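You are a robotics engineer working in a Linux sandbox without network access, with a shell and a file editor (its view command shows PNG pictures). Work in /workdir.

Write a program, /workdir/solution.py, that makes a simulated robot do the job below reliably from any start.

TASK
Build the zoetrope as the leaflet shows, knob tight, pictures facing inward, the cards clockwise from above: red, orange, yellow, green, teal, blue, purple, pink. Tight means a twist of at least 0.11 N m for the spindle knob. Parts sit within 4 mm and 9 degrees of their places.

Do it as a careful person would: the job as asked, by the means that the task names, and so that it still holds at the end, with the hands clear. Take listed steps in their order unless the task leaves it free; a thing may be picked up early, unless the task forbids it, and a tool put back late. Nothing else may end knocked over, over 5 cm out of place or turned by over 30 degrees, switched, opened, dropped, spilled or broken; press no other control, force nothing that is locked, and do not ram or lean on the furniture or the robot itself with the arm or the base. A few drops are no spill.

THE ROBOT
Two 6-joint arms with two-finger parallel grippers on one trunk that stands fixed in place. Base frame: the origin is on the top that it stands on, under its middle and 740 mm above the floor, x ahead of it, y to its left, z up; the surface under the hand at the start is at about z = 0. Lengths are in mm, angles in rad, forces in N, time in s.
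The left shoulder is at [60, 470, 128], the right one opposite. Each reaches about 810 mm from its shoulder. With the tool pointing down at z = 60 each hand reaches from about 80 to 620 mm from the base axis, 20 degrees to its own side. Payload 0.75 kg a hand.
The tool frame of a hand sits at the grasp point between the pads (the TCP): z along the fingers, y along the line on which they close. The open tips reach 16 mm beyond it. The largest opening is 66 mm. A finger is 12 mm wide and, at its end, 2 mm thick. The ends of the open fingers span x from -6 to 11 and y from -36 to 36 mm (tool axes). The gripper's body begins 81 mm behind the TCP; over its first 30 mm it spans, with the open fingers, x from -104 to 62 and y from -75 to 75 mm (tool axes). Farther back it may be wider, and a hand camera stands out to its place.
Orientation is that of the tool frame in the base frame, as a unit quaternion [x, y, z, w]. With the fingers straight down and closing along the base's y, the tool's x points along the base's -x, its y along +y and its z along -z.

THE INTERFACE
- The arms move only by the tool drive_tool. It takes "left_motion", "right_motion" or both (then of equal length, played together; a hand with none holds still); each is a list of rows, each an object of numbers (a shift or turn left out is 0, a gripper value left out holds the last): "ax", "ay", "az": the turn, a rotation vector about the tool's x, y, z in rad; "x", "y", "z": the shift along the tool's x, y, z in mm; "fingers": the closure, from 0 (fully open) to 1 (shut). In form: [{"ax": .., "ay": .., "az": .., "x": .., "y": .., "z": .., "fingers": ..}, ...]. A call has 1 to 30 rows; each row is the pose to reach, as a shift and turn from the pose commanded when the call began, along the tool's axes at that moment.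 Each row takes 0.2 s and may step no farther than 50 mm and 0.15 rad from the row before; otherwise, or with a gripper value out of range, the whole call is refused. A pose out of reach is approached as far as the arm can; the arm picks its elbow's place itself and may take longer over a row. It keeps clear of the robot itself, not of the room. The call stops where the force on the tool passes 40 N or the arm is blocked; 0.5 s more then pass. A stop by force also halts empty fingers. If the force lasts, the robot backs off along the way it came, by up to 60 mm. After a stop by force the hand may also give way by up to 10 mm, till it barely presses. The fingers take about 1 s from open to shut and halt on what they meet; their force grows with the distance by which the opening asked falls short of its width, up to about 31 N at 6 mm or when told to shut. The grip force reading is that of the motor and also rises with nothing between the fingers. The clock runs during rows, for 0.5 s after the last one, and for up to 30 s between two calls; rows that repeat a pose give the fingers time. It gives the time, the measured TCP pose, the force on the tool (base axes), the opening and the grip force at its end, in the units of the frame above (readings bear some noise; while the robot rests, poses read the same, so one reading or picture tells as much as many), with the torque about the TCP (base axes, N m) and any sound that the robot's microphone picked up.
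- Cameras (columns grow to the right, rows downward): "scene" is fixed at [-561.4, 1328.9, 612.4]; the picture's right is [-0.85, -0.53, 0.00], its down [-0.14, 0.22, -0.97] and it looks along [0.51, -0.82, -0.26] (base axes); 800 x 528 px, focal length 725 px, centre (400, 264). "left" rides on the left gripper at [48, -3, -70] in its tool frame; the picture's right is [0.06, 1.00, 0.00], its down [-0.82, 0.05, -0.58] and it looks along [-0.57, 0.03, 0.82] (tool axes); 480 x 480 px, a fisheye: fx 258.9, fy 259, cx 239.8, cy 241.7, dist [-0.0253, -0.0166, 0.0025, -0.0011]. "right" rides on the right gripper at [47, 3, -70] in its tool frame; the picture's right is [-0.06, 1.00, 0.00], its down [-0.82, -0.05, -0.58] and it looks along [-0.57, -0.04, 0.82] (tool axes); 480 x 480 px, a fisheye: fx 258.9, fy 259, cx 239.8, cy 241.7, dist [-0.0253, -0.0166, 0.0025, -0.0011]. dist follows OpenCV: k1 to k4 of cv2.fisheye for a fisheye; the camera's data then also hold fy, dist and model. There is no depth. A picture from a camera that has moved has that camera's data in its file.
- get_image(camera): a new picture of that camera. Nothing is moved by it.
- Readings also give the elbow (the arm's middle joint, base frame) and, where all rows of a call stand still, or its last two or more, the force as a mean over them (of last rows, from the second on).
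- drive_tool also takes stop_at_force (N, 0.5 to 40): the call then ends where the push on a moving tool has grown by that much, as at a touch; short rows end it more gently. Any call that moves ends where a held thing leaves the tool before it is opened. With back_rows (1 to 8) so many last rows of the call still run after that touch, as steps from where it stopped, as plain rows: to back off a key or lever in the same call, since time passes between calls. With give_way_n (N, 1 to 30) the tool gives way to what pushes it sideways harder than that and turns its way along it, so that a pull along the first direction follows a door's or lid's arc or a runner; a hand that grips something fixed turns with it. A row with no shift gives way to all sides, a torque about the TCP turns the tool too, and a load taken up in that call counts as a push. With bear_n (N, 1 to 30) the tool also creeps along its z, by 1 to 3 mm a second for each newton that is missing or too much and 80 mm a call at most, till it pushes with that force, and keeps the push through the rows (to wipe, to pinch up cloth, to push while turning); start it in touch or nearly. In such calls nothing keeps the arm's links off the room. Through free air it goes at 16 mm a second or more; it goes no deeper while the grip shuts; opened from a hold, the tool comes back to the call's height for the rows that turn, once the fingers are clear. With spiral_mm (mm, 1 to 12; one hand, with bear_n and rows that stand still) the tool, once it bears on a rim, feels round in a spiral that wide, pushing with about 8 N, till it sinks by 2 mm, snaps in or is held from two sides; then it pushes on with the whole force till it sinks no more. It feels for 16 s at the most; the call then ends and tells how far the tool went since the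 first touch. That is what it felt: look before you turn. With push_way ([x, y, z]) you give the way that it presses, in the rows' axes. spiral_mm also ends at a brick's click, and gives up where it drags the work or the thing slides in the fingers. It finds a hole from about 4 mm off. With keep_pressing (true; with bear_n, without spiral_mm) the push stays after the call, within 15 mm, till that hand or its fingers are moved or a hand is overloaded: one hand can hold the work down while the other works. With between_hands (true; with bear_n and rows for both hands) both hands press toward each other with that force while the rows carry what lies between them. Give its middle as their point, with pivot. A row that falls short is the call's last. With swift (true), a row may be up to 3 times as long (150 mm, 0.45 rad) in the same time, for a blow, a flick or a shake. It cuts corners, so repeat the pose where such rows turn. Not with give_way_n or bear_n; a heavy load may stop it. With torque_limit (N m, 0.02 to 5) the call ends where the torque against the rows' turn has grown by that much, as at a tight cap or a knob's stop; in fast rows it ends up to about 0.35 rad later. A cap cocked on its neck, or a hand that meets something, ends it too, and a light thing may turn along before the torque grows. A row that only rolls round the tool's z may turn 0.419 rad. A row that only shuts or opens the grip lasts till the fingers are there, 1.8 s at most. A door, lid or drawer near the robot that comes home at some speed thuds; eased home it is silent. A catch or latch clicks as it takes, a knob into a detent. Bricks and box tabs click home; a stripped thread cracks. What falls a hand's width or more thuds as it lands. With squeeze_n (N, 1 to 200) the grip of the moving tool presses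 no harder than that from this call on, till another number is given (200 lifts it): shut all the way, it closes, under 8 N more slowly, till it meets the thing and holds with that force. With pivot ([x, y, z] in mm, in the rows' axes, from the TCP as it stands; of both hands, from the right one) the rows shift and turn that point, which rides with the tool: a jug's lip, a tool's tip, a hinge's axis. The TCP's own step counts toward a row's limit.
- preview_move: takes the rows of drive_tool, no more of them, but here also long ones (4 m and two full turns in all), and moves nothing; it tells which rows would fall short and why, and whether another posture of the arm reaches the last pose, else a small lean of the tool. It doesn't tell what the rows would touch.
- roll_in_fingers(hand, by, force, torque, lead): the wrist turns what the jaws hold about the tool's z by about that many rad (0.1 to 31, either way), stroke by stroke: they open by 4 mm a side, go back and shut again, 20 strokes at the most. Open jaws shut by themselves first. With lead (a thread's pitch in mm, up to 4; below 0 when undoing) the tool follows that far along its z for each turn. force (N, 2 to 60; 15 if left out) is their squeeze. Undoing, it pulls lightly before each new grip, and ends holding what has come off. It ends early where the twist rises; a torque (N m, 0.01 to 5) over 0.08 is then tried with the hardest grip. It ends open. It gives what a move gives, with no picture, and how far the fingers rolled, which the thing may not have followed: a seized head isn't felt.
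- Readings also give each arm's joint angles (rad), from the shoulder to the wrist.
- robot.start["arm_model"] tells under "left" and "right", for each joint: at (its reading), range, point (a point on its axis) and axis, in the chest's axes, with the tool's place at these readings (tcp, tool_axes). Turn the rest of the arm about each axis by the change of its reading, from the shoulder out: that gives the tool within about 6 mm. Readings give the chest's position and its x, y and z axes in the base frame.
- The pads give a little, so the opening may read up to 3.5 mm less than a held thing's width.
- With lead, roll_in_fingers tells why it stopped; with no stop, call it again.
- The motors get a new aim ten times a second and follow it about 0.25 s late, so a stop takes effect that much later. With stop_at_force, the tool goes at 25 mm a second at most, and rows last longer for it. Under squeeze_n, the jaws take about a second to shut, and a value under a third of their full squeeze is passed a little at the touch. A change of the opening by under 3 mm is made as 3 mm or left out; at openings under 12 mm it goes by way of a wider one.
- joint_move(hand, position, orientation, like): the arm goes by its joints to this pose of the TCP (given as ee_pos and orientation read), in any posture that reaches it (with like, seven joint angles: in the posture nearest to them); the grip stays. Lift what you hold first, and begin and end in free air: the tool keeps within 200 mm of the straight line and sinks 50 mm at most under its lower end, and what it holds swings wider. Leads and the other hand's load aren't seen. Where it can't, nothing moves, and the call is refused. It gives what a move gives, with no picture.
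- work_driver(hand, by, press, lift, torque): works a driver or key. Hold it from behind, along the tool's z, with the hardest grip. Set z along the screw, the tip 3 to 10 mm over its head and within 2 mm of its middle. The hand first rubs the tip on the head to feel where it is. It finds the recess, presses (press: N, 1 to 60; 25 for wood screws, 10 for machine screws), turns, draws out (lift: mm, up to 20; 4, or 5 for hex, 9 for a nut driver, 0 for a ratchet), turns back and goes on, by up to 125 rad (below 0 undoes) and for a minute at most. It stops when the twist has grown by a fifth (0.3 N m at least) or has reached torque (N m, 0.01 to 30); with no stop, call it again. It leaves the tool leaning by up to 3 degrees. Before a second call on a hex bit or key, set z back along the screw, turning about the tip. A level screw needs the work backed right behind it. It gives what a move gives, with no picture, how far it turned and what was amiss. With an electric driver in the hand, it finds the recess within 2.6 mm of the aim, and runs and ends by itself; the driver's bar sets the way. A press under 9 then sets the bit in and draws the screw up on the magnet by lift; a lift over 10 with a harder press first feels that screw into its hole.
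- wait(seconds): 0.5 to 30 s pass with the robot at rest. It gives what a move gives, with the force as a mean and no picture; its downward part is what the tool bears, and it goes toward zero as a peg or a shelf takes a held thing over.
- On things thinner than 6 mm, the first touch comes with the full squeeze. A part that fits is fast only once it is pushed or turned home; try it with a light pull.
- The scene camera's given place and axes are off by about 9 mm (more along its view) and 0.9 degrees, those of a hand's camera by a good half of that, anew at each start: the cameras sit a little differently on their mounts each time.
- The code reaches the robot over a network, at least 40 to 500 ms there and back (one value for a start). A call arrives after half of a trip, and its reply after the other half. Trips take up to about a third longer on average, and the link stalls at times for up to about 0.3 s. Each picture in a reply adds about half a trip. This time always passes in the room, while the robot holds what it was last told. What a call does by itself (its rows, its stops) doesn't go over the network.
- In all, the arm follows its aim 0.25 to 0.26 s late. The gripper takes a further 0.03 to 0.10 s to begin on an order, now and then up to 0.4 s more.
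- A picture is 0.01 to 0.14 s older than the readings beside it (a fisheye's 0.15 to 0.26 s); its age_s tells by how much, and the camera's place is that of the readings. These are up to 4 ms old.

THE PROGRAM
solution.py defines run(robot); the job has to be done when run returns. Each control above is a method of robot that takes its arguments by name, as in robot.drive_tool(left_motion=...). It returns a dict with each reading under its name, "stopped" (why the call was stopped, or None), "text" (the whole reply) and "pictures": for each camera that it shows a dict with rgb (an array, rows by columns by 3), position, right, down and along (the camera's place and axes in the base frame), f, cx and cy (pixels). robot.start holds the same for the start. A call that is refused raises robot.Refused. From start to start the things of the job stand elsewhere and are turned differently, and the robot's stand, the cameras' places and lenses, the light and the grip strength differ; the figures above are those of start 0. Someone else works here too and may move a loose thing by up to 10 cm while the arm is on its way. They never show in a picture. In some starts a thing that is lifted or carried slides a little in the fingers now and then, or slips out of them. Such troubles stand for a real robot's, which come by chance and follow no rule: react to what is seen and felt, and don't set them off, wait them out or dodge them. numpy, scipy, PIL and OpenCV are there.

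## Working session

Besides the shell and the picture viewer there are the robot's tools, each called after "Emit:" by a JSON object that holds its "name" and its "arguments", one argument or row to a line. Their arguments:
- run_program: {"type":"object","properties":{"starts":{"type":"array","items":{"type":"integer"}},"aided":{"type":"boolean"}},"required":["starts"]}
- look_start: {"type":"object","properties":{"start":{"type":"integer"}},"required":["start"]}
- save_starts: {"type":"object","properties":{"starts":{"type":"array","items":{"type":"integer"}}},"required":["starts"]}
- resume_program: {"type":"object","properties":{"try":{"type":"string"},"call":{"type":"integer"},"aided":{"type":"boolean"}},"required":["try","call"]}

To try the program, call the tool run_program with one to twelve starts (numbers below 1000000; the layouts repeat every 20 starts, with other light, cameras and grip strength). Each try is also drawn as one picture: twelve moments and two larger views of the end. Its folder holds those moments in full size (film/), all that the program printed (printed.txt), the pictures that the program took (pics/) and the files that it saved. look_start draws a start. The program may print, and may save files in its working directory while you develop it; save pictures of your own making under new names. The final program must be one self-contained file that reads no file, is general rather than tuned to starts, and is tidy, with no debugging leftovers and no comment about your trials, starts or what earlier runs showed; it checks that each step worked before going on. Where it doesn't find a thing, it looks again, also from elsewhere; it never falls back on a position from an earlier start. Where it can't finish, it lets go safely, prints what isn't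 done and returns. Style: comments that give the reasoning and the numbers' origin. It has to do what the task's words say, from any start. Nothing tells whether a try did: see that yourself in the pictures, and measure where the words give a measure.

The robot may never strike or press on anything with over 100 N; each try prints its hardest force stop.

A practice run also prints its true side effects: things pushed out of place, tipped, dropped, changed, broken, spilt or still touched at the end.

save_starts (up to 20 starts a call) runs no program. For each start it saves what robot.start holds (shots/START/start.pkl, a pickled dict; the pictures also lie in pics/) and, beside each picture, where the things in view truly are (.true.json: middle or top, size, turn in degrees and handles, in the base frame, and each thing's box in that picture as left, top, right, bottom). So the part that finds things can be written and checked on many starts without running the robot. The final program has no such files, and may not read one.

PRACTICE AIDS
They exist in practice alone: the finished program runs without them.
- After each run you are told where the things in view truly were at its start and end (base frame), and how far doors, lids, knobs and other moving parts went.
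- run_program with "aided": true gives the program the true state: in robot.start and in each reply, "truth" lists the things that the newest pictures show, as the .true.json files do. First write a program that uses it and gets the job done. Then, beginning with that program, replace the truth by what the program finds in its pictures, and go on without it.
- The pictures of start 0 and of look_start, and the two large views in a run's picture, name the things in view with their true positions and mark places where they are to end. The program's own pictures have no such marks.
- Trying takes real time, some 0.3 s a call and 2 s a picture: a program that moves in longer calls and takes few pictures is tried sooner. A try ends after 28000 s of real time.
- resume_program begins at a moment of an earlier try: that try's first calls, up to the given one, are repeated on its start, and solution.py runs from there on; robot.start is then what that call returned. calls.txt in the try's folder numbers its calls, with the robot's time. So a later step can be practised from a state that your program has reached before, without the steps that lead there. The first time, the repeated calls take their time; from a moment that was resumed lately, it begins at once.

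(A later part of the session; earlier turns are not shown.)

```bash
cd /workdir && cat src/p2_parts.py
```

```text
# ---------------------------------------------------------------------------------------------
# The parts in the pictures
# ---------------------------------------------------------------------------------------------
# A part's edges are an array of rows (point, tangent, outward) in its own frame; outward leads off
# the face that the edge bounds. Its pose is (place, axes).

def ring(radius, z, count=36, outward=1):
    out = heading(np.arange(count) * 2 * np.pi / count)
    return np.stack([radius * out + z * UP, np.cross(UP, out), outward * out], 1)


def line(a, b, outward, count):
    a, b = np.array(a, float), np.array(b, float)
    return np.array([[a + t * (b - a), unit(b - a), outward] for t in (np.arange(count) + 0.5) / count])


def placed(edges, pose):
    edges = edges @ pose[1].T
    edges[:, 0] += pose[0]
    return edges


def first_edges(view, edges, reach):
    """Scans each edge from its face outward, reach pixels to either side, for the first clear change
    of colour. Returns the pixels found, the directions scanned, and where there was any."""
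    px = view.pixels(edges[:, 0])
    normal = unit(view.pixels(edges[:, 0] + 0.01 * edges[:, 1]) - px)[:, ::-1] * [-1, 1]
    normal *= np.sign(((view.pixels(edges[:, 0] + 0.01 * edges[:, 2]) - px) * normal).sum(1))[:, None]
    t = np.arange(-reach - 1, reach + 1.01, 0.5)
    scan = px[:, None] + t[:, None] * normal[:, None]
    profile = sum(sample(view.soft, scan + k * normal[:, None, ::-1] * [-1, 1]) for k in (-1, 0, 1)) / 3
    change = np.linalg.norm(profile[:, 2:] - profile[:, :-2], axis=2)
    a, b, c = change[:, :-2], change[:, 1:-1], change[:, 2:]
    peak = (b >= a) & (b > c) & (b > np.maximum(0.35 * change.max(1, keepdims=True), 4))
    k, each = peak.argmax(1), np.arange(len(px))
    a, b, c = a[each, k], b[each, k], c[each, k]
    offset = t[k + 2] + 0.25 * (a - c) / np.minimum(a - 2 * b + c, -1e-6)
    return px + offset[:, None] * normal, normal, peak.any(1)


def fit_part(views, edges, pose, shift, turn, reaches=(6, 4, 3, 2)):
    """Refines a part's pose, which may be off by shift along and by turn about each axis.
    Also returns how much of the edges in view fits, from 0 to 1."""
    def moved(x):
        return pose[0] + x[:3], rot(x[3:]) @ pose[1]

    x, stiffness = np.zeros(6), np.maximum(np.r_[shift * np.ones(3), turn * np.ones(3)], 1e-5) ** -2
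    for reach in reaches:
        seen, total, now = [], 0, placed(edges, moved(x))
        for view in views:
            px, normal, found = first_edges(view, now, reach)
            shown = view.sees(now[:, 0])
            seen.append((view, edges[found & shown, 0], px[found & shown], normal[found & shown]))
            total += shown.sum()

        def residuals(y):    # in pixels, since neighbouring edge points err together
            p, R = moved(y)
            return np.hstack([((v.pixels(p + own @ R.T) - px) * normal).sum(1) for v, own, px, normal in seen])

        for _ in range(3):
            e, J = jacobian(residuals, x)
            x = x + robust_step(J, e, reach / 2, stiffness, x)[0]
    # An edge fits within a pixel, or from close by within the 0.6 mm that the knob's flutes are deep.
    allowed = max(1, 0.6 * views[0].focal[0] / np.linalg.norm(views[0].p - pose[0]))
    return moved(x), np.exp(-(e / allowed) ** 2).sum() / max(total, 20)


def face_edges(part):
    """The top face of a round part, about the part's middle. Its side is left out: that mirrors the ground.
    The knob's dark rim fades in the hand's shadow, so its brass ring counts for as much."""
    top = part.height / 2
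    inner = ring(BRASS_R, top, 42, -1) if part is KNOB else ring(part.hole, top, 18, -1)
    return np.vstack([ring(part.radius, top, 42), inner])


def turntable_edges():
    """The turntable about its hub's middle: the disc's rim and slots, and the top of the hub."""
    z = DISC_LEVEL
    slot = np.vstack([line([SLOT_R + s * SLOT_GAP, -12, z], [SLOT_R + s * SLOT_GAP, 12, z], [-s, 0, 0], 5) for s in (1, -1)]
                     + [line([SLOT_R - 1, s * SLOT_HALF, z], [SLOT_R + 1, s * SLOT_HALF, z], [0, -s, 0], 2) for s in (1, -1)])
    return np.vstack([ring(DISC_R, z, 64)] + [slot @ about_z(k * np.pi / 4).T for k in range(8)])


def stand_edges():
    """The top of the stand's plate, between the blocks of the nest that it sits in."""
    side = np.vstack([line([STAND_HALF, a, 0], [STAND_HALF, b, 0], [1, 0, 0], n)
                      for a, b, n in ((-42, -38, 2), (-10, 10, 8), (38, 42, 2))])
    return np.vstack([side @ about_z(k * np.pi / 2).T for k in range(4)])


def panel_edges():
    """A card's picture side, about the middle of the card's top; the picture faces along -x."""
    x, low = -CARD_THICK / 2, HOLDER_TOP + 4 - CARD_TOP
    return np.vstack([line([x, -PANEL_HALF, -BAND_H], [x, PANEL_HALF, -BAND_H], UP, 10),
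                      line([x, -CARD_HALF, 0], [x, CARD_HALF, 0], UP, 10)]
                     + [line([x, s * PANEL_HALF, -BAND_H], [x, s * PANEL_HALF, low], [0, s, 0], 8) for s in (1, -1)]
                     + [line([x, s * CARD_HALF, 0], [x, s * CARD_HALF, -BAND_H], [0, s, 0], 4) for s in (1, -1)])


# The searched ground in steps of 2 mm: the board and the table around it, up to the leaflet.
GROUND = np.stack(np.meshgrid(np.arange(-330.0, 190, 2), np.arange(-470.0, 470, 2), 0.0, indexing="ij"), -1)[:, :, 0]


def spots(views, z, inner, outer):
    """Places at height z where a patch is ringed by something else, with a score and the view, the
    best first. inner and outer are (function that scores a view's pixels, least radius, greatest radius)."""
    found = []
    for view in views:
        points = GROUND + z * UP
        shown = (view.sees(points) & (unit(points - view.p)[..., 2] < -0.5)).astype(np.float32)
        score = 1.0
        for scorer, least, greatest in (inner, outer):
            r = np.hypot(*np.mgrid[-greatest:greatest + 1:2, -greatest:greatest + 1:2])
            kernel = ((r >= least) & (r <= greatest)).astype(np.float32)
            weight = np.maximum(cv2.filter2D(shown, -1, kernel), 0.75 * kernel.sum())
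            score = score * cv2.filter2D(view.at(scorer(view), points) * shown, -1, kernel) / weight
        peaks = (score == ndimage.maximum_filter(score, 15)) & (score > 0.25)
        found += [(s, p, view) for s, p in zip(score[peaks], points[peaks])]
    return sorted(found, key=lambda spot: -spot[0])


def grey(view):
    return view.like(GREY, 0.16)


def wooden(view):
    return view.like(WOOD, 0.16)


def coloured(view, colour):
    return view.like(CARDS[colour], 0.12 + 0.2 * np.hypot(*CARDS[colour]))


def ground(view):
    return np.maximum(view.like(BOARD, 0.12), view.like(TABLE, 0.12))


def surface(place):
    """The height of what a loose part would stand on here."""
    return BOARD_TOP if (np.abs(place[:2]) < BOARD_HALF).all() else 0.0


def tipped(place):
    """The axes that a loose part may have here, other than upright: tipped outward over the board's edge."""
    outside = at_height(place[:2] - np.clip(place[:2], 10 - BOARD_HALF, BOARD_HALF - 10), 0)
    return [rot(np.cross(UP, unit(outside)) * angle * DEG) for angle in (25, 40) if 0 < np.linalg.norm(outside) < 35]


def face_centre(view, part, place):
    """The middle of the part's top face near this place and at its height, and a score from 0 to 1.
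    Brightness does not tell the parts apart, as the black knob may glint. The ring round the middle
    does: the collar's bore is darker than its face, the knob's brass is brighter."""
    steps = np.arange(-12, 12.1, 0.75)
    places = place + np.stack(np.meshgrid(steps, steps, 0.0), -1).reshape(-1, 3)
    red = np.log(view.soft[..., 0] + 10)
    sign, radius = (1, 3.8) if part is KNOB else (-1, 3.2)
    score = 0.0
    for axes in [np.eye(3)] + tipped(place):
        middle, face = (np.sort(sign * view.at(red, places[:, None] + ring(r, 0, 12)[:, 0] @ axes.T), 1) for r in (radius, 7.8))
        score = np.maximum(score, middle[:, :6].mean(1) - face[:, -3:].mean(1))
    best = places[score.argmax()]
    return best, min(score.max() / 0.2, 1) * view.sees(best)


def find_round(views, part):
    """Sightings of the loose collar or knob as (score, middle of its top face, view), the best first.
    Their height is a guess, so each is a line of sight rather than a place."""
    found = []
    for score, place, view in spots(views, 18.0, (grey, 6, 10), (ground, 20, 26))[:12]:
        centre, match = face_centre(view, part, place)
        if score * match > 0.3:
            found.append((score * match, centre, view))
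    return sorted(found, key=lambda sighting: -sighting[0])


def fit_round(sightings, part):
    """The part's pose from sightings of it, and how well it fits. It is taken to stand upright unless
    a tipped pose fits clearly better."""
    views, edges, (_, top, view) = [s[2] for s in sightings], face_edges(part), sightings[0]

    def fit(under, axes, shift, turn):
        middle = view.on_level(view.pixels(top), under + part.height) - axes[:, 2] * part.height / 2
        return fit_part(views, edges, (middle, axes), shift, turn, (4, 3, 2))

    level = fit(surface(view.on_level(view.pixels(top), 20.0)), np.eye(3), [3, 3, 0.3], 0)
    fits = [fit(BOARD_TOP / 2, axes, [3, 3, 1.5], [0.15, 0.15, 0]) for axes in tipped(top)]
    return max([level] + [f for f in fits if f[1] > level[1] + 0.12], key=lambda f: f[1])


def slot_phase(view, centre):
    """The angle of one of the eight slots, for a level disc whose top has this centre."""
    angles = np.arange(360) * DEG
    slots, inside = (centre + r * heading(angles) for r in (SLOT_R, SLOT_R - 6))
    contrast = np.linalg.norm(view.at(view.soft, slots) - view.at(view.soft, inside), axis=1)
    usable = view.sees(slots) & view.sees(inside) & (view.at(grey(view), inside) > 0.5)
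    if usable.sum() < 45:
        return 0.0
    contrast = np.minimum(contrast[usable], np.percentile(contrast[usable], 70))
    return np.angle(((contrast - contrast.mean()) * np.exp(8j * angles[usable])).sum()) / 8


def best_step(view, image, poses, inside, outside):
    """Of these poses of a part, the one for which the image is highest at its points inside
    against its points outside, and that step."""
    places, axes = (np.array(a) for a in zip(*poses))
    inside, outside = (places[:, None] + points @ axes.transpose(0, 2, 1) for points in (inside, outside))
    shown = view.sees(inside) & view.sees(outside)
    steps = ((view.at(image, inside) - view.at(image, outside)) * shown).sum(1) / np.maximum(shown.sum(1), shown.shape[1] / 3)
    return poses[steps.argmax()], steps.max()


def match_rim(view, poses):
    """Of these poses of the turntable, the one that is greyest inside the rim against outside."""
    return best_step(view, grey(view), poses, *(ring(DISC_R + d, DISC_LEVEL, 64)[:, 0] for d in (-2.5, 2.5)))[0]


def fit_turntable(view, middle):
    """The loose turntable's pose near this middle of its hub, and how well it fits."""
    steps = np.arange(-12.0, 12.1, 2)
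    pose = match_rim(view, [(middle + [x, y, z], np.eye(3)) for x in steps for y in steps for z in (-4, 0, 4)])
    pose = fit_part([view], ring(DISC_R, DISC_LEVEL, 64), pose, 3, [0.02, 0.02, 0], (4, 3))[0]
    pose = pose[0], pose[1] @ about_z(slot_phase(view, pose[0] + DISC_LEVEL * UP))
    return fit_part([view], np.vstack([turntable_edges(), face_edges(HUB)]), pose, 2, [0.03, 0.03, 0.1], (3, 2))


def find_part(views, part):
    """The pose of a loose round part in these views, or None."""
    if part is HUB:    # a wooden hub in a grey disc
        fits = [fit_turntable(view, view.on_level(view.pixels(place), 27.0) - 7 * UP)
                for _, place, view in spots(views, 28.0, (wooden, 4, 12), (grey, 34, 54))[:3]]
    else:
        sightings = find_round(views, part)
        fits = [fit_round([s for s in sightings if np.linalg.norm(s[1] - first[1]) < 12][:3], part) for first in sightings[:3]]
    pose, match = max(fits, key=lambda fit: fit[1], default=(None, 0))
    return pose if match > 0.55 else None


def find_stand(views):
    """The pose of the top of the stand's plate, or None: a wooden square on the board."""
    for _, place, view in spots(views, STAND_TOP, (wooden, 0, 44), (lambda v: 1 - wooden(v), 66, 76))[:3]:
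        pose, share = fit_part([view], stand_edges(), (place, np.eye(3)), [8, 8, 0], [0, 0, 0.05], (12, 8, 5, 3, 2))
        if share > 0.5:
            return pose
    return None


def card_front(view, colour, tops, axes):
    """How well the picture side of this card shows with its top at each of these places, from 0 to 1:
    a band of the card's colour over a white panel."""
    band = tops[:, None] + np.array([[-1.5, y, z] for y in (-19, -9, 0, 9, 19) for z in (-4, -12)]) @ axes.T
    panel = tops[:, None] + np.array([[-1.5, y, z] for y in (-15, 0, 15) for z in (-20, -24)]) @ axes.T
    return (view.at(coloured(view, colour), band) * view.sees(band)).mean(1) * view.at(view.like(GREY, 0.2), panel).mean(1)


def find_card(views, colour):
    """The middle of the top of this card in its holder, or None. The holders are fixed on the board
    and show the pictures to the robot."""
    places = GROUND[(np.abs(GROUND[..., :2]) < BOARD_HALF).all(-1)] + CARD_TOP * UP
    fronts = []
    for view in views:
        near = places[(view.at(coloured(view, colour), places - 8 * UP) > 0.5) & (places[:, 0] > view.p[0] + 40)]
        if len(near):
            score = card_front(view, colour, near, np.eye(3))
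            if score.max() > 0.4:
                fronts.append((score.max(), near[score.argmax()], view))
    if not fronts:
        return None
    place = max(fronts, key=lambda front: front[0])[1]
    views = [view for _, p, view in fronts if np.linalg.norm(p - place) < 10]
    pose, share = fit_part(views, panel_edges(), (place, np.eye(3)), [3, 3, 0], 0, (3, 2, 2))
    return pose[0] if share > 0.5 else None


def stands_there(view, colour, seat):
    """Whether this card shows its picture side in this seat. The slot lets it lean by up to 6 degrees."""
    mouth = seat[0] - seat[1][:, 2] * (CARD_H - TAB_H)
    poses = [turned(seat, mouth, seat[1][:, 1] * lean * DEG) for lean in np.arange(-7, 7.1)]
    return max(card_front(view, colour, top[None], axes)[0] for top, axes in poses) > 0.3


def turned(pose, centre, turn):
    R = rot(turn)
    return centre + R @ (pose[0] - centre), R @ pose[1]


def fit_held_card(view, pose, pinch):
    """A held card's pose in the tool frame, from its last one. The hand's camera sees the card's near edge as
    an even tan strip. Where that meets the mottled top tells how far the card has slid down, and its
    lower end how the card has pivoted between the pads."""
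    view = view.from_hand()
    view.hidden = np.zeros_like(view.hidden)    # the strip lies in front of the fingers
    tan = np.clip(view.tint[..., 0] - view.tint[..., 1], 0.05, 0.5)
    near = np.sign(within(pose, (view.p, view.R))[0][1])

    def points(ys, zs):
        return np.stack(np.meshgrid(near * np.array(ys, float), zs, [-0.7, 0, 0.7]), -1).reshape(-1, 3)[:, [2, 0, 1]]

    heights, beside, shoulder = np.arange(-16, 7, 0.2), np.array([0.3, 0.6, 1.2, 1.8]), TAB_H - CARD_H
    for _ in range(3):
        darkest = view.at(view.soft[..., 0], pose[0] + points([CARD_HALF], heights) @ pose[1].T).reshape(-1, 3).min(1)
        drops = np.flatnonzero(darkest[15:] < 0.75 * darkest[:-15])    # within 3 mm
        if len(drops):
            pose = pose[0] + (heights[drops[0] + 15] - 0.3) * pose[1][:, 2], pose[1]
        best, step = best_step(view, tan, [turned(pose, pinch, pose[1][:, 0] * a) for a in np.arange(-0.25, 0.25, 0.002)],
                               points(CARD_HALF - beside, shoulder), points(CARD_HALF + beside, shoulder))
        pose = best if step > 0.12 else pose
    return pose
```

```bash
cd /workdir && cat src/p3_arm.py
```

```text
# ---------------------------------------------------------------------------------------------
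# The arms
# ---------------------------------------------------------------------------------------------

MOVING_JOINTS = [0, 1, 3, 4, 5, 6]    # the third of the seven listed joints is fixed
FULL_OPENING = 66.0
UPPER_ARM, HAND_LENGTH = 305.0, 186.0    # shoulder to elbow, and wrist to TCP


class Calibration:
    """A Kalman filter for what lies between the joint readings and the camera's true pose: the
    base's place and turn on the board, and for each arm six joint offsets, the sag of shoulder
    and elbow, and the error of the stated camera mount (shift, turn)."""
    SLOTS = {"left": slice(4, 18), "right": slice(18, 32)}

    def __init__(self):
        arm = [0.03] * 6 + [0.01] * 2 + [4.0] * 3 + [0.006] * 3
        self.x = np.array([-330.0] + [0.0] * 31)    # the board lies within the arms' reach, ahead
        self.P = np.diag(np.array([70.0, 70.0, 2.0, 0.1] + arm + arm) ** 2)


class Arm:
    """One arm. Poses are (place, axes) of the tool in the board frame."""

    def __init__(self, robot, hand, calibration):
        self.robot, self.hand, self.calibration = robot, hand, calibration
        start = robot.start
        model, chest = start["arm_model"][hand], np.array(start["chest position"])
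        self.q_model = np.array(model["at"])[MOVING_JOINTS]
        self.limits = np.array(model["range"])[MOVING_JOINTS]
        self.points = np.array(model["point"])[MOVING_JOINTS] + chest
        self.axes = unit(np.array(model["axis"])[MOVING_JOINTS])
        self.tcp = np.array(model["tcp"]) + chest
        self.tool_axes = Rotation.from_matrix(np.array(model["tool_axes"]).T).as_matrix()
        picture = start["pictures"][hand]
        tool = Rotation.from_quat(start[hand + "_orientation"]).as_matrix()
        camera = Rotation.from_matrix(np.c_[picture["right"], picture["down"], picture["along"]]).as_matrix()
        self.stated_mount = (tool.T @ camera, tool.T @ (np.array(picture["position"]) - start[hand + "_ee_pos"]))
        self.mount = self.stated_mount
        self.note(start)
        self.command = None    # the joint angles that the motors aim at, while that is known
        self.last_fix = self.q
        self.load = None    # what the hand holds: a round part, or a card's colour
        self.held = None    # its pose in the tool frame

    # --- kinematics ---

    def _chain(self, q):
        """The tool's place and axes in the base frame, and their Jacobian."""
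        R, shift, axes, points = np.eye(3), np.zeros(3), [], []
        for axis, point, angle in zip(self.axes, self.points, q - self.q_model):
            axes.append(R @ axis)
            points.append(R @ point + shift)
            turn = rot(axis * angle)
            shift, R = shift + R @ (point - turn @ point), R @ turn
        p = R @ self.tcp + shift
        return p, R @ self.tool_axes, np.hstack([np.cross(axes, p - np.array(points)), axes]).T

    def _camera(self, q, x):
        own = x[Calibration.SLOTS[self.hand]]
        lever = -self._chain(q)[2][2]
        p, R, _ = self._chain(q + own[:6] + np.array([0, own[6] * lever[1] / 500, own[7] * lever[2] / 300, 0, 0, 0]))
        base = about_z(x[3])
        return base @ R @ rot(own[11:]) @ self.stated_mount[0], x[:3] + base @ (p + R @ (self.stated_mount[1] + own[8:11]))

    def _tool(self, camera):
        R = camera[0] @ self.mount[0].T
        return camera[1] - R @ self.mount[1], R

    def pose(self, q=None):
        """The true pose at these joint readings, by default the latest."""
        return self._tool(self._camera(self.q if q is None else q, self.calibration.x))

    def joints_for(self, pose, q):
        """The readings near q at which the tool truly has this pose, or None if out of reach."""
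        base = about_z(self.calibration.x[3])
        for _ in range(40):
            p, R = self.pose(q)
            error = np.r_[base.T @ (pose[0] - p), base.T @ rotvec(pose[1] @ R.T)]
            step = np.linalg.solve(self._chain(q)[2], error)
            q = q + step / max(1, np.abs(step).max() / 0.3)
            if np.abs(step).max() < 2e-5:
                return q if q[2] > 0.1 else None    # short of the straight elbow, where it is stiff
        return None

    def reaches(self, pose, margin=0.1):
        """The joints for this pose if all keep a margin to their limits, else None."""
        shoulder = self.shoulder()
        out = np.arctan2(pose[0][1] - shoulder[1], pose[0][0] - shoulder[0])
        yaw = np.arctan2(-pose[1][0, 1], pose[1][1, 1])
        q = self.joints_for(pose, np.array([out * self.axes[0, 2], 0.2, 1.3, 0, 1.6,
                                            wrap(out - yaw) * self.axes[0, 2]]))
        if q is None:
            return None
        q[5] = wrap(q[5])
        # The robot does not mind the room, and a wall stands some 180 mm to the right of its right shoulder.
        elbow, wrist = UPPER_ARM * np.sin(q[1]) * np.sin(out), pose[0][1] - HAND_LENGTH * pose[1][1, 2] - shoulder[1]
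        if self.hand == "right" and min(elbow, wrist) < -95:
            return None
        return q if ((q > self.limits[:, 0] + margin) & (q < self.limits[:, 1] - margin)).all() else None

    def shoulder(self):
        x = self.calibration.x
        return x[:3] + about_z(x[3]) @ self.points[1]

    def outward(self, place):
        """The heading from the shoulder to this place."""
        return np.arctan2(*(np.asarray(place)[:2] - self.shoulder()[:2])[::-1])

    # --- sensing ---

    def note(self, reply):
        self.q = np.array(reply[self.hand + "_joint angles"])[MOVING_JOINTS]
        self.width = reply[self.hand + "_grip_width"]
        self.force = np.array(reply[self.hand + "_ft_force"])
        self.reply = reply

    def look(self, picture=None):
        """A picture with its pose in the board frame; a good fix also improves the calibration."""
        if picture is None:
            self.relax()    # also gives the picture, which lags the readings, time to catch up
            picture = self.robot.get_image(camera=self.hand)["pictures"][self.hand]
        cal = self.calibration
        view = View(picture, *self._camera(self.q, cal.x))
        view.hidden = finger_mask(view, self.mount, self.width)
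        expected = (view.R, view.p)

        def change(x):
            R, p = self._camera(self.q, x)
            return np.r_[rotvec(R @ expected[0].T), p - expected[1]]

        fix = fit_grid(view)
        if fix is not None:
            # The joint offsets wander by a mrad or so with posture and load.
            offsets = np.arange(6) + Calibration.SLOTS[self.hand].start
            cal.P[offsets, offsets] += 3e-4 ** 2 + 2e-3 ** 2 * np.abs(self.q - self.last_fix).max()
            self.last_fix = self.q
            H = jacobian(change, cal.x, 1e-5)[1]
            # The encoders count in steps of 1.5 mrad, a scatter of 0.45 mrad.
            noise = fix[2] + H[:, offsets] @ H[:, offsets].T * 6e-4 ** 2 + np.diag([5e-4] * 3 + [0.1] * 3) ** 2
            S = H @ cal.P @ H.T + noise
            view.R, view.p = fix[:2]
            settle_cell(view, expected[1], S[3:5, 3:5])
            surprise = np.r_[rotvec(view.R @ expected[0].T), view.p - expected[1]]
            gain = cal.P @ H.T @ np.linalg.inv(S)
            cal.x = cal.x + gain @ surprise
            cal.P = cal.P - gain @ S @ gain.T
            view.located = True
        view.tool = self._tool((view.R, view.p))
        return view

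    # --- moving ---

    def _friction(self, q):
        """How far each joint sags from its command, and how far friction can hold it from there either
        way. Both grow with the load's lever. Fitted to slow sweeps of the joints in several postures."""
        lever = -self._chain(q)[2][2]
        return (np.array([0, 37, 26, 33, 20, 0]) * lever * 1e-6,
                np.array([2.2, 4.1 + 0.02 * lever[1], 7.2, 3.1, 2.6, 2.4]) * 1e-3)

    def _known_command(self):
        """Rows count from the commanded pose, which no reading tells. At first and after a stop it is
        set by the one call that takes a pose outright, to where the arm stays as it is."""
        if self.command is None:
            self.command = self.q - self._friction(self.q)[0]
            p, R, _ = self._chain(self.command)
            try:
                self.note(self.robot.joint_move(hand=self.hand, position=p.tolist(), like=self.reply[self.hand + "_joint angles"],
                                                orientation=Rotation.from_matrix(R).as_quat().tolist()))
            except self.robot.Refused:
                pass    # the guess is then off by the joints' play at most, and the pictures show that
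        return self.command

    def _path(self, goals, stride):
        """Joint readings, one for each row, along straight lines through the goal poses."""
        path, q, (p0, R0) = [], self.q, self.pose()
        for p1, R1 in goals:
            end = self.reaches((p1, R1), 0.02)
            if end is None:
                raise Trouble(f"the {self.hand} arm does not reach {np.round(p1)}")
            # The wrist goes the way round that keeps it inside its range.
            yaw = (end[0] - q[0] - end[5] + q[5]) * self.axes[0, 2]
            swing = rotvec(R0.T @ about_z(-yaw) @ R1)
            n = max(np.linalg.norm(p1 - p0) / stride, (abs(yaw) + np.linalg.norm(swing)) / 0.11)
            t = np.linspace(0, 1, int(1.2 * n) + 2)[1:]
            for s in t - 0.6 * (stride > 10) * np.sin(2 * np.pi * t) / np.pi / 2:    # eased if fast, against overshoot
                q = self.joints_for((p0 + s * (p1 - p0), about_z(s * yaw) @ R0 @ rot(s * swing)), q)
                if q is None:
                    raise Trouble(f"the {self.hand} arm has no way to {np.round(p1)}")
                path.append(q)
            p0, R0 = p1, R1
        return path

    def _rows(self, commands, opening=None):
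        p0, R0, _ = self._chain(self._known_command())
        rows = []
        for command in commands:
            p, R, _ = self._chain(command)
            row = dict(zip(("x", "y", "z", "ax", "ay", "az"), np.r_[R0.T @ (p - p0), rotvec(R0.T @ R)].tolist()))
            if opening is not None:
                row["fingers"] = float(np.clip(1 - opening / FULL_OPENING, 0, 1))
            rows.append(row)
        return rows

    def drive(self, rows, **options):
        """Returns why the call was stopped, or None."""
        self.note(self.robot.drive_tool(**{self.hand + "_motion": rows}, **options))
        if self.reply["stopped"] or "as far as the arm can" in self.reply["text"]:
            self.command = None
        return self.reply["stopped"]

    def _send(self, commands, opening=None, **options):
        rows = self._rows(commands, opening)
        self.command = commands[-1]
        return self.drive(rows, **options)

    def relax(self):
        """Aims the motors so that the joints hold still by themselves. Left to friction, they creep."""
        self._send([self.q - self._friction(self.q)[0]])

    def passes(self, goals):
        """Whether the arm gets through these poses without meeting a limit or the robot itself."""
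        try:
            path = np.array(self._path(goals, 60.0))
            rows = self._rows([q - self._friction(q)[0] for q in path[::-1][::len(path) // 30 + 1][::-1]])
            return "fall short" not in self.robot.preview_move(**{self.hand + "_motion": rows})["text"]
        except (Trouble, self.robot.Refused):
            return False

    def move(self, *goals, stride=28.0, opening=None):
        """Goes through the goal poses at stride mm a row."""
        self._follow(self._path(goals, stride), opening)

    def _follow(self, path, opening=None):
        """Each joint's command leads it by what friction will hold back."""
        commands, lead, turned, way = [], self._known_command() - self.q, self.q, np.zeros(6)
        for q in path:
            moved = np.abs(q - turned) > 6e-4
            way, turned = np.where(moved, np.sign(q - turned), way), np.where(moved, q, turned)
            sag, play = self._friction(q)
            lead = lead + np.clip(way * play - sag - lead, -0.02, 0.02) if q is not path[-1] else way * play - sag
            commands.append(turned + lead)
        for first in range(0, len(commands), 30):
            stopped = self._send(commands[first:first + 30], opening)
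            if stopped:
                raise Trouble(f"the {self.hand} arm was stopped: {stopped}")

    def nudge(self, point, shift, yaw):
        """Shifts a point of the tool sideways by a millimetre or two, with the wrist alone. Its joints
        have the least play and the shortest levers, and the hand tips by a quarter degree a millimetre."""
        axes = self.pose()[1]

        def effect(turn):
            p, R = self.pose(self.q + np.r_[0, 0, 0, turn])
            return np.r_[(p + R @ point)[:2], rotvec(R @ axes.T)[2]]

        self._follow([self.q + np.r_[0, 0, 0, np.linalg.solve(jacobian(effect, np.zeros(3))[1], np.r_[shift[:2], yaw])]])

    def roll(self, angle, step, **options):
        """Rolls the last joint, clockwise from above. Returns why it stopped, or None."""
        turns = np.linspace(0, angle, int(np.ceil(abs(angle) / step)) + 1)[1:]
        commands = self._known_command() + turns[:, None] * np.eye(6)[5]
        for first in range(0, len(commands), 30):
            stopped = self._send(commands[first:first + 30], **options)
            if stopped:
                return stopped
        return None

    def grip(self, opening, squeeze=200):
        self.drive([{"fingers": float(np.clip(1 - opening / FULL_OPENING, 0, 1))}], squeeze_n=squeeze)
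        return self.width

    def release(self, opening):
        self.load = self.held = None
        self.grip(opening)


def hand_points(opening):
    """Points at most 10 mm apart on the outside of the hand, in the tool frame. The fingers, their
    rail and the camera were measured in side views by the other hand. The body spans what is stated,
    in the shape of a cross."""
    def patch(xs, ys, z):
        xs, ys = (np.linspace(a, b, int((b - a) / 10) + 2) for a, b in (xs, ys))
        return np.stack(np.meshgrid(xs, ys, z), -1).reshape(-1, 3)

    points = [patch((-20, 20), (-75, 75), -64), patch((40, 64), (-20, 20), -72),
              patch((-35, 35), (-75, 75), -81), patch((-104, 62), (-30, 30), -81)]
    for z in np.linspace(TIP[2], -57, 10):
        low, high, inner, outer = (np.interp(-z, [-15.5, 0, 20, 40, 57], row) for row in
                                   ([-2, -7, -14, -21, -27], [8, 11, 15, 21, 27], [0, 1.5, 3.5, 5.5, 7], [2, 8.5, 17, 24, 26]))
        finger = patch((low, high), (opening / 2 + inner, opening / 2 + outer), z)
        points += [finger, finger * [1, -1, 1]]
    return np.vstack(points)
```

```bash
cd /workdir && sed -n 1,330p src/p4_job.py
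```

```text
# ---------------------------------------------------------------------------------------------
# The job
# ---------------------------------------------------------------------------------------------

PARKED = {"left": (np.array([-70.0, 370.0, 215.0]), hand_down(-20 * DEG)),
          "right": (np.array([-70.0, -320.0, 215.0]), hand_down(20 * DEG))}
# First looks as (place, yaw, opening). They cover the board, and the changes of yaw and opening
# separate the camera's mount from the joints' offsets.
SURVEY = {"left": [([-20, 170, 190], -40, 40), ([-50, 210, 200], 0, 66), ([-70, 320, 200], -60, 20)],
          "right": [([100, -230, 200], 0, 66), ([-70, -205, 200], 0, 66), ([-110, -90, 200], -90, 40), ([0, -40, 180], 50, 20)]}
# Cards go in over the stand's corners, where a push cannot tip it, and edge-on to the arm, so that the
# slot's narrow way is governed by the base joint, which has the least play. The hands lean to reach that far.
STATION = {"left": 45 * DEG, "right": -45 * DEG}
CARD_LEAN = 25 * DEG
PINCH = np.array([2.5, 0.0, 12.0])    # the pads bear just behind the fingertips
CARD_PINCH = 18.0                     # below the card's top; any deeper, the fingers would meet the next card
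# How far above a part's middle it is pinched: the tips stay 2.5 mm and more off what it stands on.
PINCH_HEIGHT = {COLLAR: -0.5, HUB: 6.0, KNOB: -1.0}
TWIST_WANTED = 0.185    # N m as read: 0.11 asked for, 0.03 of joint friction, and a margin for noise


def pinch_of(part):
    """The knob is taken on the wrist's axis, as it is going to be turned."""
    return PINCH * [part is not KNOB, 1, 1]


def lean_for(axis):
    """The hand's lean at which this direction of the tool frame points up."""
    return np.arctan2(-axis[0], -axis[2])


class Job:
    def __init__(self, robot):
        calibration = Calibration()
        self.robot = robot
        self.left, self.right = (Arm(robot, hand, calibration) for hand in ("left", "right"))
        self.stand = None    # the pose of the top of its plate
        self.loose = {}      # round part: its pose when last seen, or None
        self.holders = {}    # colour: the middle of the card's top in its holder
        self.threaded = []   # the round parts that have been put on the spindle
        self.table = None    # the mounted turntable's pose, with its x through the red card's slot
        self.seated = []     # the colours that stand in the turntable
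        self.done = []

    # --- getting about ---

    def spindle(self, z):
        return at_height(self.stand[0], z)

    def clearance(self, points, but=None):
        """The least distance from these points to the things on the table. Each is taken as an upright
        block: its middle, its half sizes, the radius of its corners and its top."""
        blocks = [(self.stand[0], (52, 52), 0, STAND_TOP), (self.stand[0], (0, 0), 4, SPINDLE_TOP)]
        if self.table is not None:
            blocks += [(self.stand[0], (0, 0), DISC_R, DISC_TOP), (self.stand[0], (0, 0), HUB.radius, SPINDLE_TOP + 3)]
        for top in self.holders.values():
            blocks += [(top, (2, CARD_HALF), 0, CARD_TOP), (top, (7, 28), 0, HOLDER_TOP)]
        for part, pose in self.loose.items():
            if pose is not None and part is not but:
                blocks.append((pose[0], (0, 0), part.radius + 2, pose[0][2] + part.height / 2 + 2))
                if part is HUB:
                    blocks.append((pose[0], (0, 0), DISC_R, pose[0][2] + DISC_LEVEL))
        # The leaflet stands 20 mm or more behind the board, somewhere along it, and leans back by 27 degrees.
        least = np.maximum(0.89 * (BOARD_HALF[0] + 20 + 0.5 * points[:, 2] - points[:, 0]), np.abs(points[:, 1]) - BOARD_HALF[1]).min()
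        for middle, half, radius, top in blocks:
            beside = np.linalg.norm(np.maximum(np.abs(points[:, :2] - middle[:2]) - half, 0), axis=1) - radius
            least = min(least, np.hypot(np.maximum(beside, 0), np.maximum(points[:, 2] - top, 0)).min())
        return least

    def headroom(self, arm):
        """The height of the TCP at which the hand and its load pass 18 mm over everything."""
        hang = 16 if arm.load is None else 82 if arm.load in CARDS else 36 if arm.load is HUB else 24
        return (DISC_TOP - TAB_H + CARD_H if self.seated else CARD_TOP) + 18 + hang

    def route(self, arm, goal):
        """Up, across and down to the goal."""
        here, z = arm.pose(), self.headroom(arm)
        up = [raised(here, z - here[0][2])] if here[0][2] < z - 5 else []
        return up + ([raised(goal, z - goal[0][2])] if goal[0][2] < z - 5 else []) + [goal]

    def travel(self, arm, goal, opening=None):
        self.park(self.left if arm is self.right else self.right)
        arm.move(*self.route(arm, goal), opening=opening)

    def park(self, arm):
        if np.linalg.norm(arm.pose()[0] - PARKED[arm.hand][0]) > 70:
            arm.move(*self.route(arm, PARKED[arm.hand]))

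    def first_passable(self, options):
        """Of (cost, arm, pose), the cheapest that the arm can get to. The mast stands close to the board,
        so the pose is tried 10 mm nearer to it, to leave room for corrections."""
        for _, arm, pose in sorted(options, key=lambda option: option[0])[:80]:
            self.park(self.left if arm is self.right else self.right)
            toward_mast = unit(at_height(arm.calibration.x[:2] - pose[0][:2], 0))
            if arm.passes(self.route(arm, (pose[0] + 10 * toward_mast, pose[1]))):
                return arm, pose
        raise Trouble("no way of the hands leads there")

    def look(self, arm):
        """A picture in which the cards that stand in the turntable mask what is behind them."""
        view = arm.look()
        for colour in self.seated:
            p, R = self.seat(colour)
            view.hide(p + np.array([[0, -1, 0], [0, 1, 0], [0, 1, -1], [0, -1, -1]]) * [1, CARD_HALF, CARD_H - TAB_H] @ R.T)
        return view

    def line_up(self, arm, point, aim, tolerance):
        """Brings a point of the tool to its aim, by looking and correcting. aim(view) gives the place and the
        hand's axes that are wanted. tolerance is how far the point may stay off along the tool's x and y, and
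        how far too high. Returns the last view."""
        lead, moved = np.zeros(3), False
        for attempt in range(14):
            view = self.look(arm)
            place, axes = aim(view)
            shift, turn = place - view.tool[0] - view.tool[1] @ point(), rotvec(axes @ view.tool[1].T)
            off = at_height(shift, 0) @ axes[:, :2]
            ease = 1 + attempt / 8    # a correction is itself some 0.6 mm off, so the demand eases with each one
            lead, moved = lead + moved * np.clip(shift, -4, 4) / 2, False
            if np.linalg.norm(off) > 3.5 or np.linalg.norm(turn) > 1.5 * DEG * ease or not -tolerance[2] < shift[2] < 2.7:
                # The shoulder and elbow only come to rest predictably at the end of a slow way down.
                # What such a move leaves is partly made up for in the next.
                goal, moved = (place + lead - axes @ point(), axes), True
                if shift[2] > -5:
                    arm.move(raised(goal, 8), stride=6)
                arm.move(goal, stride=3)
            elif np.linalg.norm(off / tolerance[:2]) > ease or abs(turn[2]) > DEG * ease:
                arm.nudge(point(), shift, turn[2])
            else:
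                return view
        raise Trouble(f"the {arm.hand} hand does not come to rest where it should")

    def lower(self, arm, view, point, z, stride=3.0):
        """Goes straight down from where the view was taken until this point of the tool is at height z."""
        arm.move(raised(arm.pose(), z - (view.tool[0] + view.tool[1] @ point)[2]), stride=stride)

    # --- finding things ---

    def survey(self):
        shots = {arm: [(arm.look(self.robot.start["pictures"][arm.hand]), arm.width)] for arm in (self.left, self.right)}
        for arm, taken in shots.items():
            for place, yaw, opening in SURVEY[arm.hand]:
                arm.move((np.array(place, float), hand_down(yaw * DEG)), opening=opening)
                taken.append((arm.look(), arm.width))
            arm.mount = fit_mount(taken, arm.stated_mount)
        views = [view for taken in shots.values() for view, _ in taken if view.located]
        self.stand = find_stand(views) or self.search("stand", find_stand)
        for colour in CARDS:
            top = find_card(views, colour)
            self.holders[colour] = self.search(colour + " card", lambda v: find_card(v, colour)) if top is None else top
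        self.loose = {part: find_part(views, part) for part in (COLLAR, HUB, KNOB)}

    def search(self, name, find, near=np.zeros(3)):
        """Looks down on one patch of the table after the other, the nearest first, until find succeeds."""
        patches = [at_height(near, 0)] + [np.array([x, y, 0.0]) for x in (-190, -60, 90) for y in range(-390, 391, 130)]
        for patch in sorted(patches, key=lambda p: np.linalg.norm(p - near)):
            options = [(np.linalg.norm(patch - arm.shoulder()) + 20 * abs(turn), arm,
                        (at_height(patch, 190), hand_down(arm.outward(patch) + turn)))
                       for arm in (self.left, self.right) for turn in (0, 1.5, -1.5)]
            try:
                arm, pose = self.first_passable([option for option in options if option[1].reaches(option[2]) is not None])
            except Trouble:
                continue
            self.travel(arm, pose, FULL_OPENING)
            found = find([self.look(arm)])
            if found is not None:
                return found
        raise Trouble(f"the {name} is nowhere to be seen")

    # --- the round parts ---

    def fits_spindle(self, arm, part, lean):
        """Whether this arm can put the part on the spindle, held so that it is upright at this lean."""
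        if part is KNOB:
            return arm is self.right and abs(lean) < 6 * DEG
        return abs(lean) < 31 * DEG and arm.reaches((self.spindle(150), hand_down(arm.outward(self.stand[0]), lean))) is not None

    def grasp_pose(self, part, axes):
        middle, own = self.loose[part]
        place = middle + own[:, 2] * PINCH_HEIGHT[part] - axes @ pinch_of(part)
        tips = place + np.array([[x, y, TIP[2]] for x in (-4, 10) for y in (-1.8 * part.radius, 1.8 * part.radius)]) @ axes.T
        return place + UP * max(0, *(surface(tip) + 1.5 - tip[2] for tip in tips)), axes

    def choose_grasp(self, part):
        """The arm and the hand's pose for taking the part: clear of everything, the pads on the part's side,
        its face in the camera's view, and if it can be, so that the part goes straight on to the spindle."""
        own, options = hand_points(2 * part.radius + 16), []
        middle, axis = self.loose[part][0], self.loose[part][1][:, 2]
        for yaw in np.arange(0, 360, 15) * DEG:
            for lean in np.r_[np.array([0, 4, -4, 15, -15, 25, -25, 35]) * DEG, -lean_for(axis @ hand_down(yaw))]:
                pose = self.grasp_pose(part, hand_down(yaw, lean))
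                points, up = pose[0] + own @ pose[1].T, axis @ pose[1]
                room = min(self.clearance(points, part), points[own[:, 2] < -50, 2].min() - BOARD_TOP - 5)
                to_camera = unit(pose[0] + pose[1] @ self.right.mount[1] - middle)
                if abs(up[1]) > 0.17 or room < 3 or to_camera @ axis < np.cos(60 * DEG):
                    continue
                for arm in (self.left, self.right):
                    q = arm.reaches(pose, 0.18)
                    if q is not None and arm.reaches(raised(pose, 145 - pose[0][2])) is not None:
                        cost = 4 * max(12 - room, 0) + 20 * (abs(lean) + abs(lean_for(up))) + 3 * abs(q[5]) + 60 * abs(up[1])
                        options.append((cost + 35 * (not self.fits_spindle(arm, part, lean_for(up))), arm, pose))
        return self.first_passable(options)

    def pick(self, part):
        """Takes the loose part and returns the arm. The hand looks again at each step down, since
        somebody may have moved the part meanwhile."""
        near = np.zeros(3)
        for _ in range(6):
            if self.loose[part] is None:
                self.loose[part] = self.search(part.name, lambda views: find_part(views, part), near)
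            arm, grasp = self.choose_grasp(part)
            planned = self.loose[part]
            near = planned[0]
            self.travel(arm, raised(grasp, self.headroom(arm) + 5 - grasp[0][2]), 2 * part.radius + 16)
            for height, stride in ((45, 14), (20, 6), (0, 4), (None, 0)):
                view = self.look(arm)
                seen = self.loose[part] = self.sight(view, part)
                if seen is None or np.linalg.norm(seen[0] - near) > 6 or seen[1][:, 2] @ planned[1][:, 2] < np.cos(15 * DEG):
                    break
                if height is not None:
                    arm.move(raised(self.grasp_pose(part, grasp[1]), height), stride=stride)
            else:
                if self.close_on(arm, part, view):
                    return arm
        raise Trouble(f"the {part.name} could not be picked up")

    def sight(self, view, part):
        """The part's pose in this view, or None. It is looked for where it was, then anywhere."""
        old, edges = self.loose[part], face_edges(part)
        if part is HUB:
            edges = np.vstack([edges, turntable_edges()])
        tilted = tilt_of(old[1]) > 0.01
        pose, match = fit_part([view], edges, old, [2, 2, 0.5 + tilted], [0.05 * tilted, 0.05 * tilted, 0.05], (4, 3, 2))
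        between_fingers = np.linalg.norm(view.tool[0] - pose[0]) < 45    # they hide and shade it
        return pose if match > (0.45 if between_fingers else 0.7) else find_part([view], part)

    def close_on(self, arm, part, view):
        """Shuts the fingers on the part and lifts it. Returns whether the hand has it."""
        held = within(view.tool, self.loose[part])
        if np.linalg.norm(held[0] + held[1][:, 2] * PINCH_HEIGHT[part] - pinch_of(part)) > 4.5:
            return False
        if abs(arm.grip(0, 200 if part is KNOB else 15) + 1 - 2 * part.radius) > 2.5:
            arm.release(2 * part.radius + 16)
            return False
        # The pads centre the part and square it to themselves.
        axis = unit(held[1][:, 2] * [1, 0, 1])
        arm.load, arm.held = part, (held[0] * [1, 0, 1], np.c_[np.cross([0, 1, 0], axis), [0, 1, 0], axis])
        self.loose[part] = None
        arm.move(raised(arm.pose(), 30), stride=8)
        return True

    def check_load(self, arm, view):
        """Measures how the part now lies in the fingers."""
        part, edges = arm.load, face_edges(arm.load)
        if abs(arm.width + 1 - 2 * part.radius) > 3.5:
            raise Trouble(f"the {part.name} has slipped out of the fingers")
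        if part is HUB:
            edges = np.vstack([edges, ring(DISC_R, DISC_LEVEL, 64)])
        # A small face shows its tilt to 2 degrees only, so a lesser change is not believed.
        pose = fit_part([view.from_hand()], edges, arm.held, [2, 0.3, 3], [0, 0.1, 0], (8, 5, 3, 2))[0]
        if part is not HUB and pose[1][:, 2] @ arm.held[1][:, 2] > np.cos(3.5 * DEG):
            pose = fit_part([view.from_hand()], edges, arm.held, [1, 0.3, 2], 0, (5, 3, 2))[0]
        arm.held = pose

    def set_down(self, arm):
        """Stands the held part on a free spot of the board, from which it can be taken straight."""
        part, options = arm.load, []
        lean = np.clip(lean_for(arm.held[1][:, 2]), -30 * DEG, 30 * DEG)
        points, radius = hand_points(2 * part.radius + 16), DISC_R - 10 if part is HUB else 25
        for x in (-100, -75, -50):
            for y in range(-260, 261, 20):
                spot = np.array([x, y, BOARD_TOP + part.height / 2 + 1.5])
                if np.linalg.norm(spot[:2] - self.stand[0][:2]) < DISC_R + 45 or self.right.reaches(raised((spot, hand_down(0)), 140)) is None:
                    continue
                for turn in (0, 0.8, -0.8, 1.6, -1.6, 2.4, -2.4):
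                    axes = hand_down(arm.outward(spot) + turn, lean)
                    pose = (spot - axes @ arm.held[0], axes)
                    room = min(self.clearance(pose[0] + points @ axes.T) + 15, self.clearance(spot[None]) - radius)
                    if room > 20 and arm.reaches(raised(pose, 130)) is not None:
                        options.append((np.linalg.norm(spot - arm.pose()[0]) - 6 * min(room, 35) + 10 * abs(turn) - x, arm, pose))
        pose = self.first_passable(options)[1]
        self.travel(arm, raised(pose, 30))
        arm.move(raised(pose, 12), stride=6)
        view = self.look(arm)
        self.check_load(arm, view)
        own = view.tool[1] @ arm.held[1]
        lowest = part.height / 2 * abs(own[2, 2]) + part.radius * np.sin(tilt_of(own))
        self.lower(arm, view, arm.held[0], BOARD_TOP + lowest + 0.5)
        place = compose(arm.pose(), arm.held)[0]
        arm.release(2 * part.radius + 16)
        self.loose[part] = (at_height(place, BOARD_TOP + part.height / 2), np.eye(3))

    def make_room(self):
        """The turntable overhangs the stand. A knob that lies there is moved aside first."""
        if self.loose[KNOB] is None:
            self.loose[KNOB] = self.search(KNOB.name, lambda views: find_part(views, KNOB))
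        if np.linalg.norm(self.loose[KNOB][0][:2] - self.stand[0][:2]) < DISC_R + 26:
            self.set_down(self.pick(KNOB))

    def see_stand(self, view):
        """The stand has a little play in its nest. Once on, the turntable hides it and shows its place."""
        if self.table is None:
            pose, match = fit_part([view], stand_edges(), self.stand, [1, 1, 0], [0, 0, 0.02], (3, 2))
            self.stand = pose if match > 0.5 else self.stand
        else:
            edges = [turntable_edges()] + [face_edges(KNOB) + [UP * (KNOB.home - HUB.home), 0 * UP, 0 * UP]] * (KNOB.name in self.done)
            pose, match = fit_part([view], np.vstack(edges), (at_height(self.table[0], HUB.home), self.table[1]),
                                   [1, 1, 0.2], [0.015, 0.015, 0.03], (4, 3, 2))
            if match > 0.4:
                self.table = pose
                self.stand = (at_height(pose[0], STAND_TOP), self.stand[1])

    def put_on_spindle(self, arm):
        """Threads the held part on the spindle. The knob stays in the hand, resting on the thread."""
        part = arm.load

        def mouth():
            return arm.held[0] - arm.held[1][:, 2] * part.height / 2

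        def axes():
            return hand_down(arm.outward(self.stand[0]), lean_for(arm.held[1][:, 2]))

        def aim(z):
            def at(view):
                self.check_load(arm, view)
                if part is not HUB:    # which hides the stand
                    self.see_stand(view)
                return self.spindle(z), axes()
            return at
```

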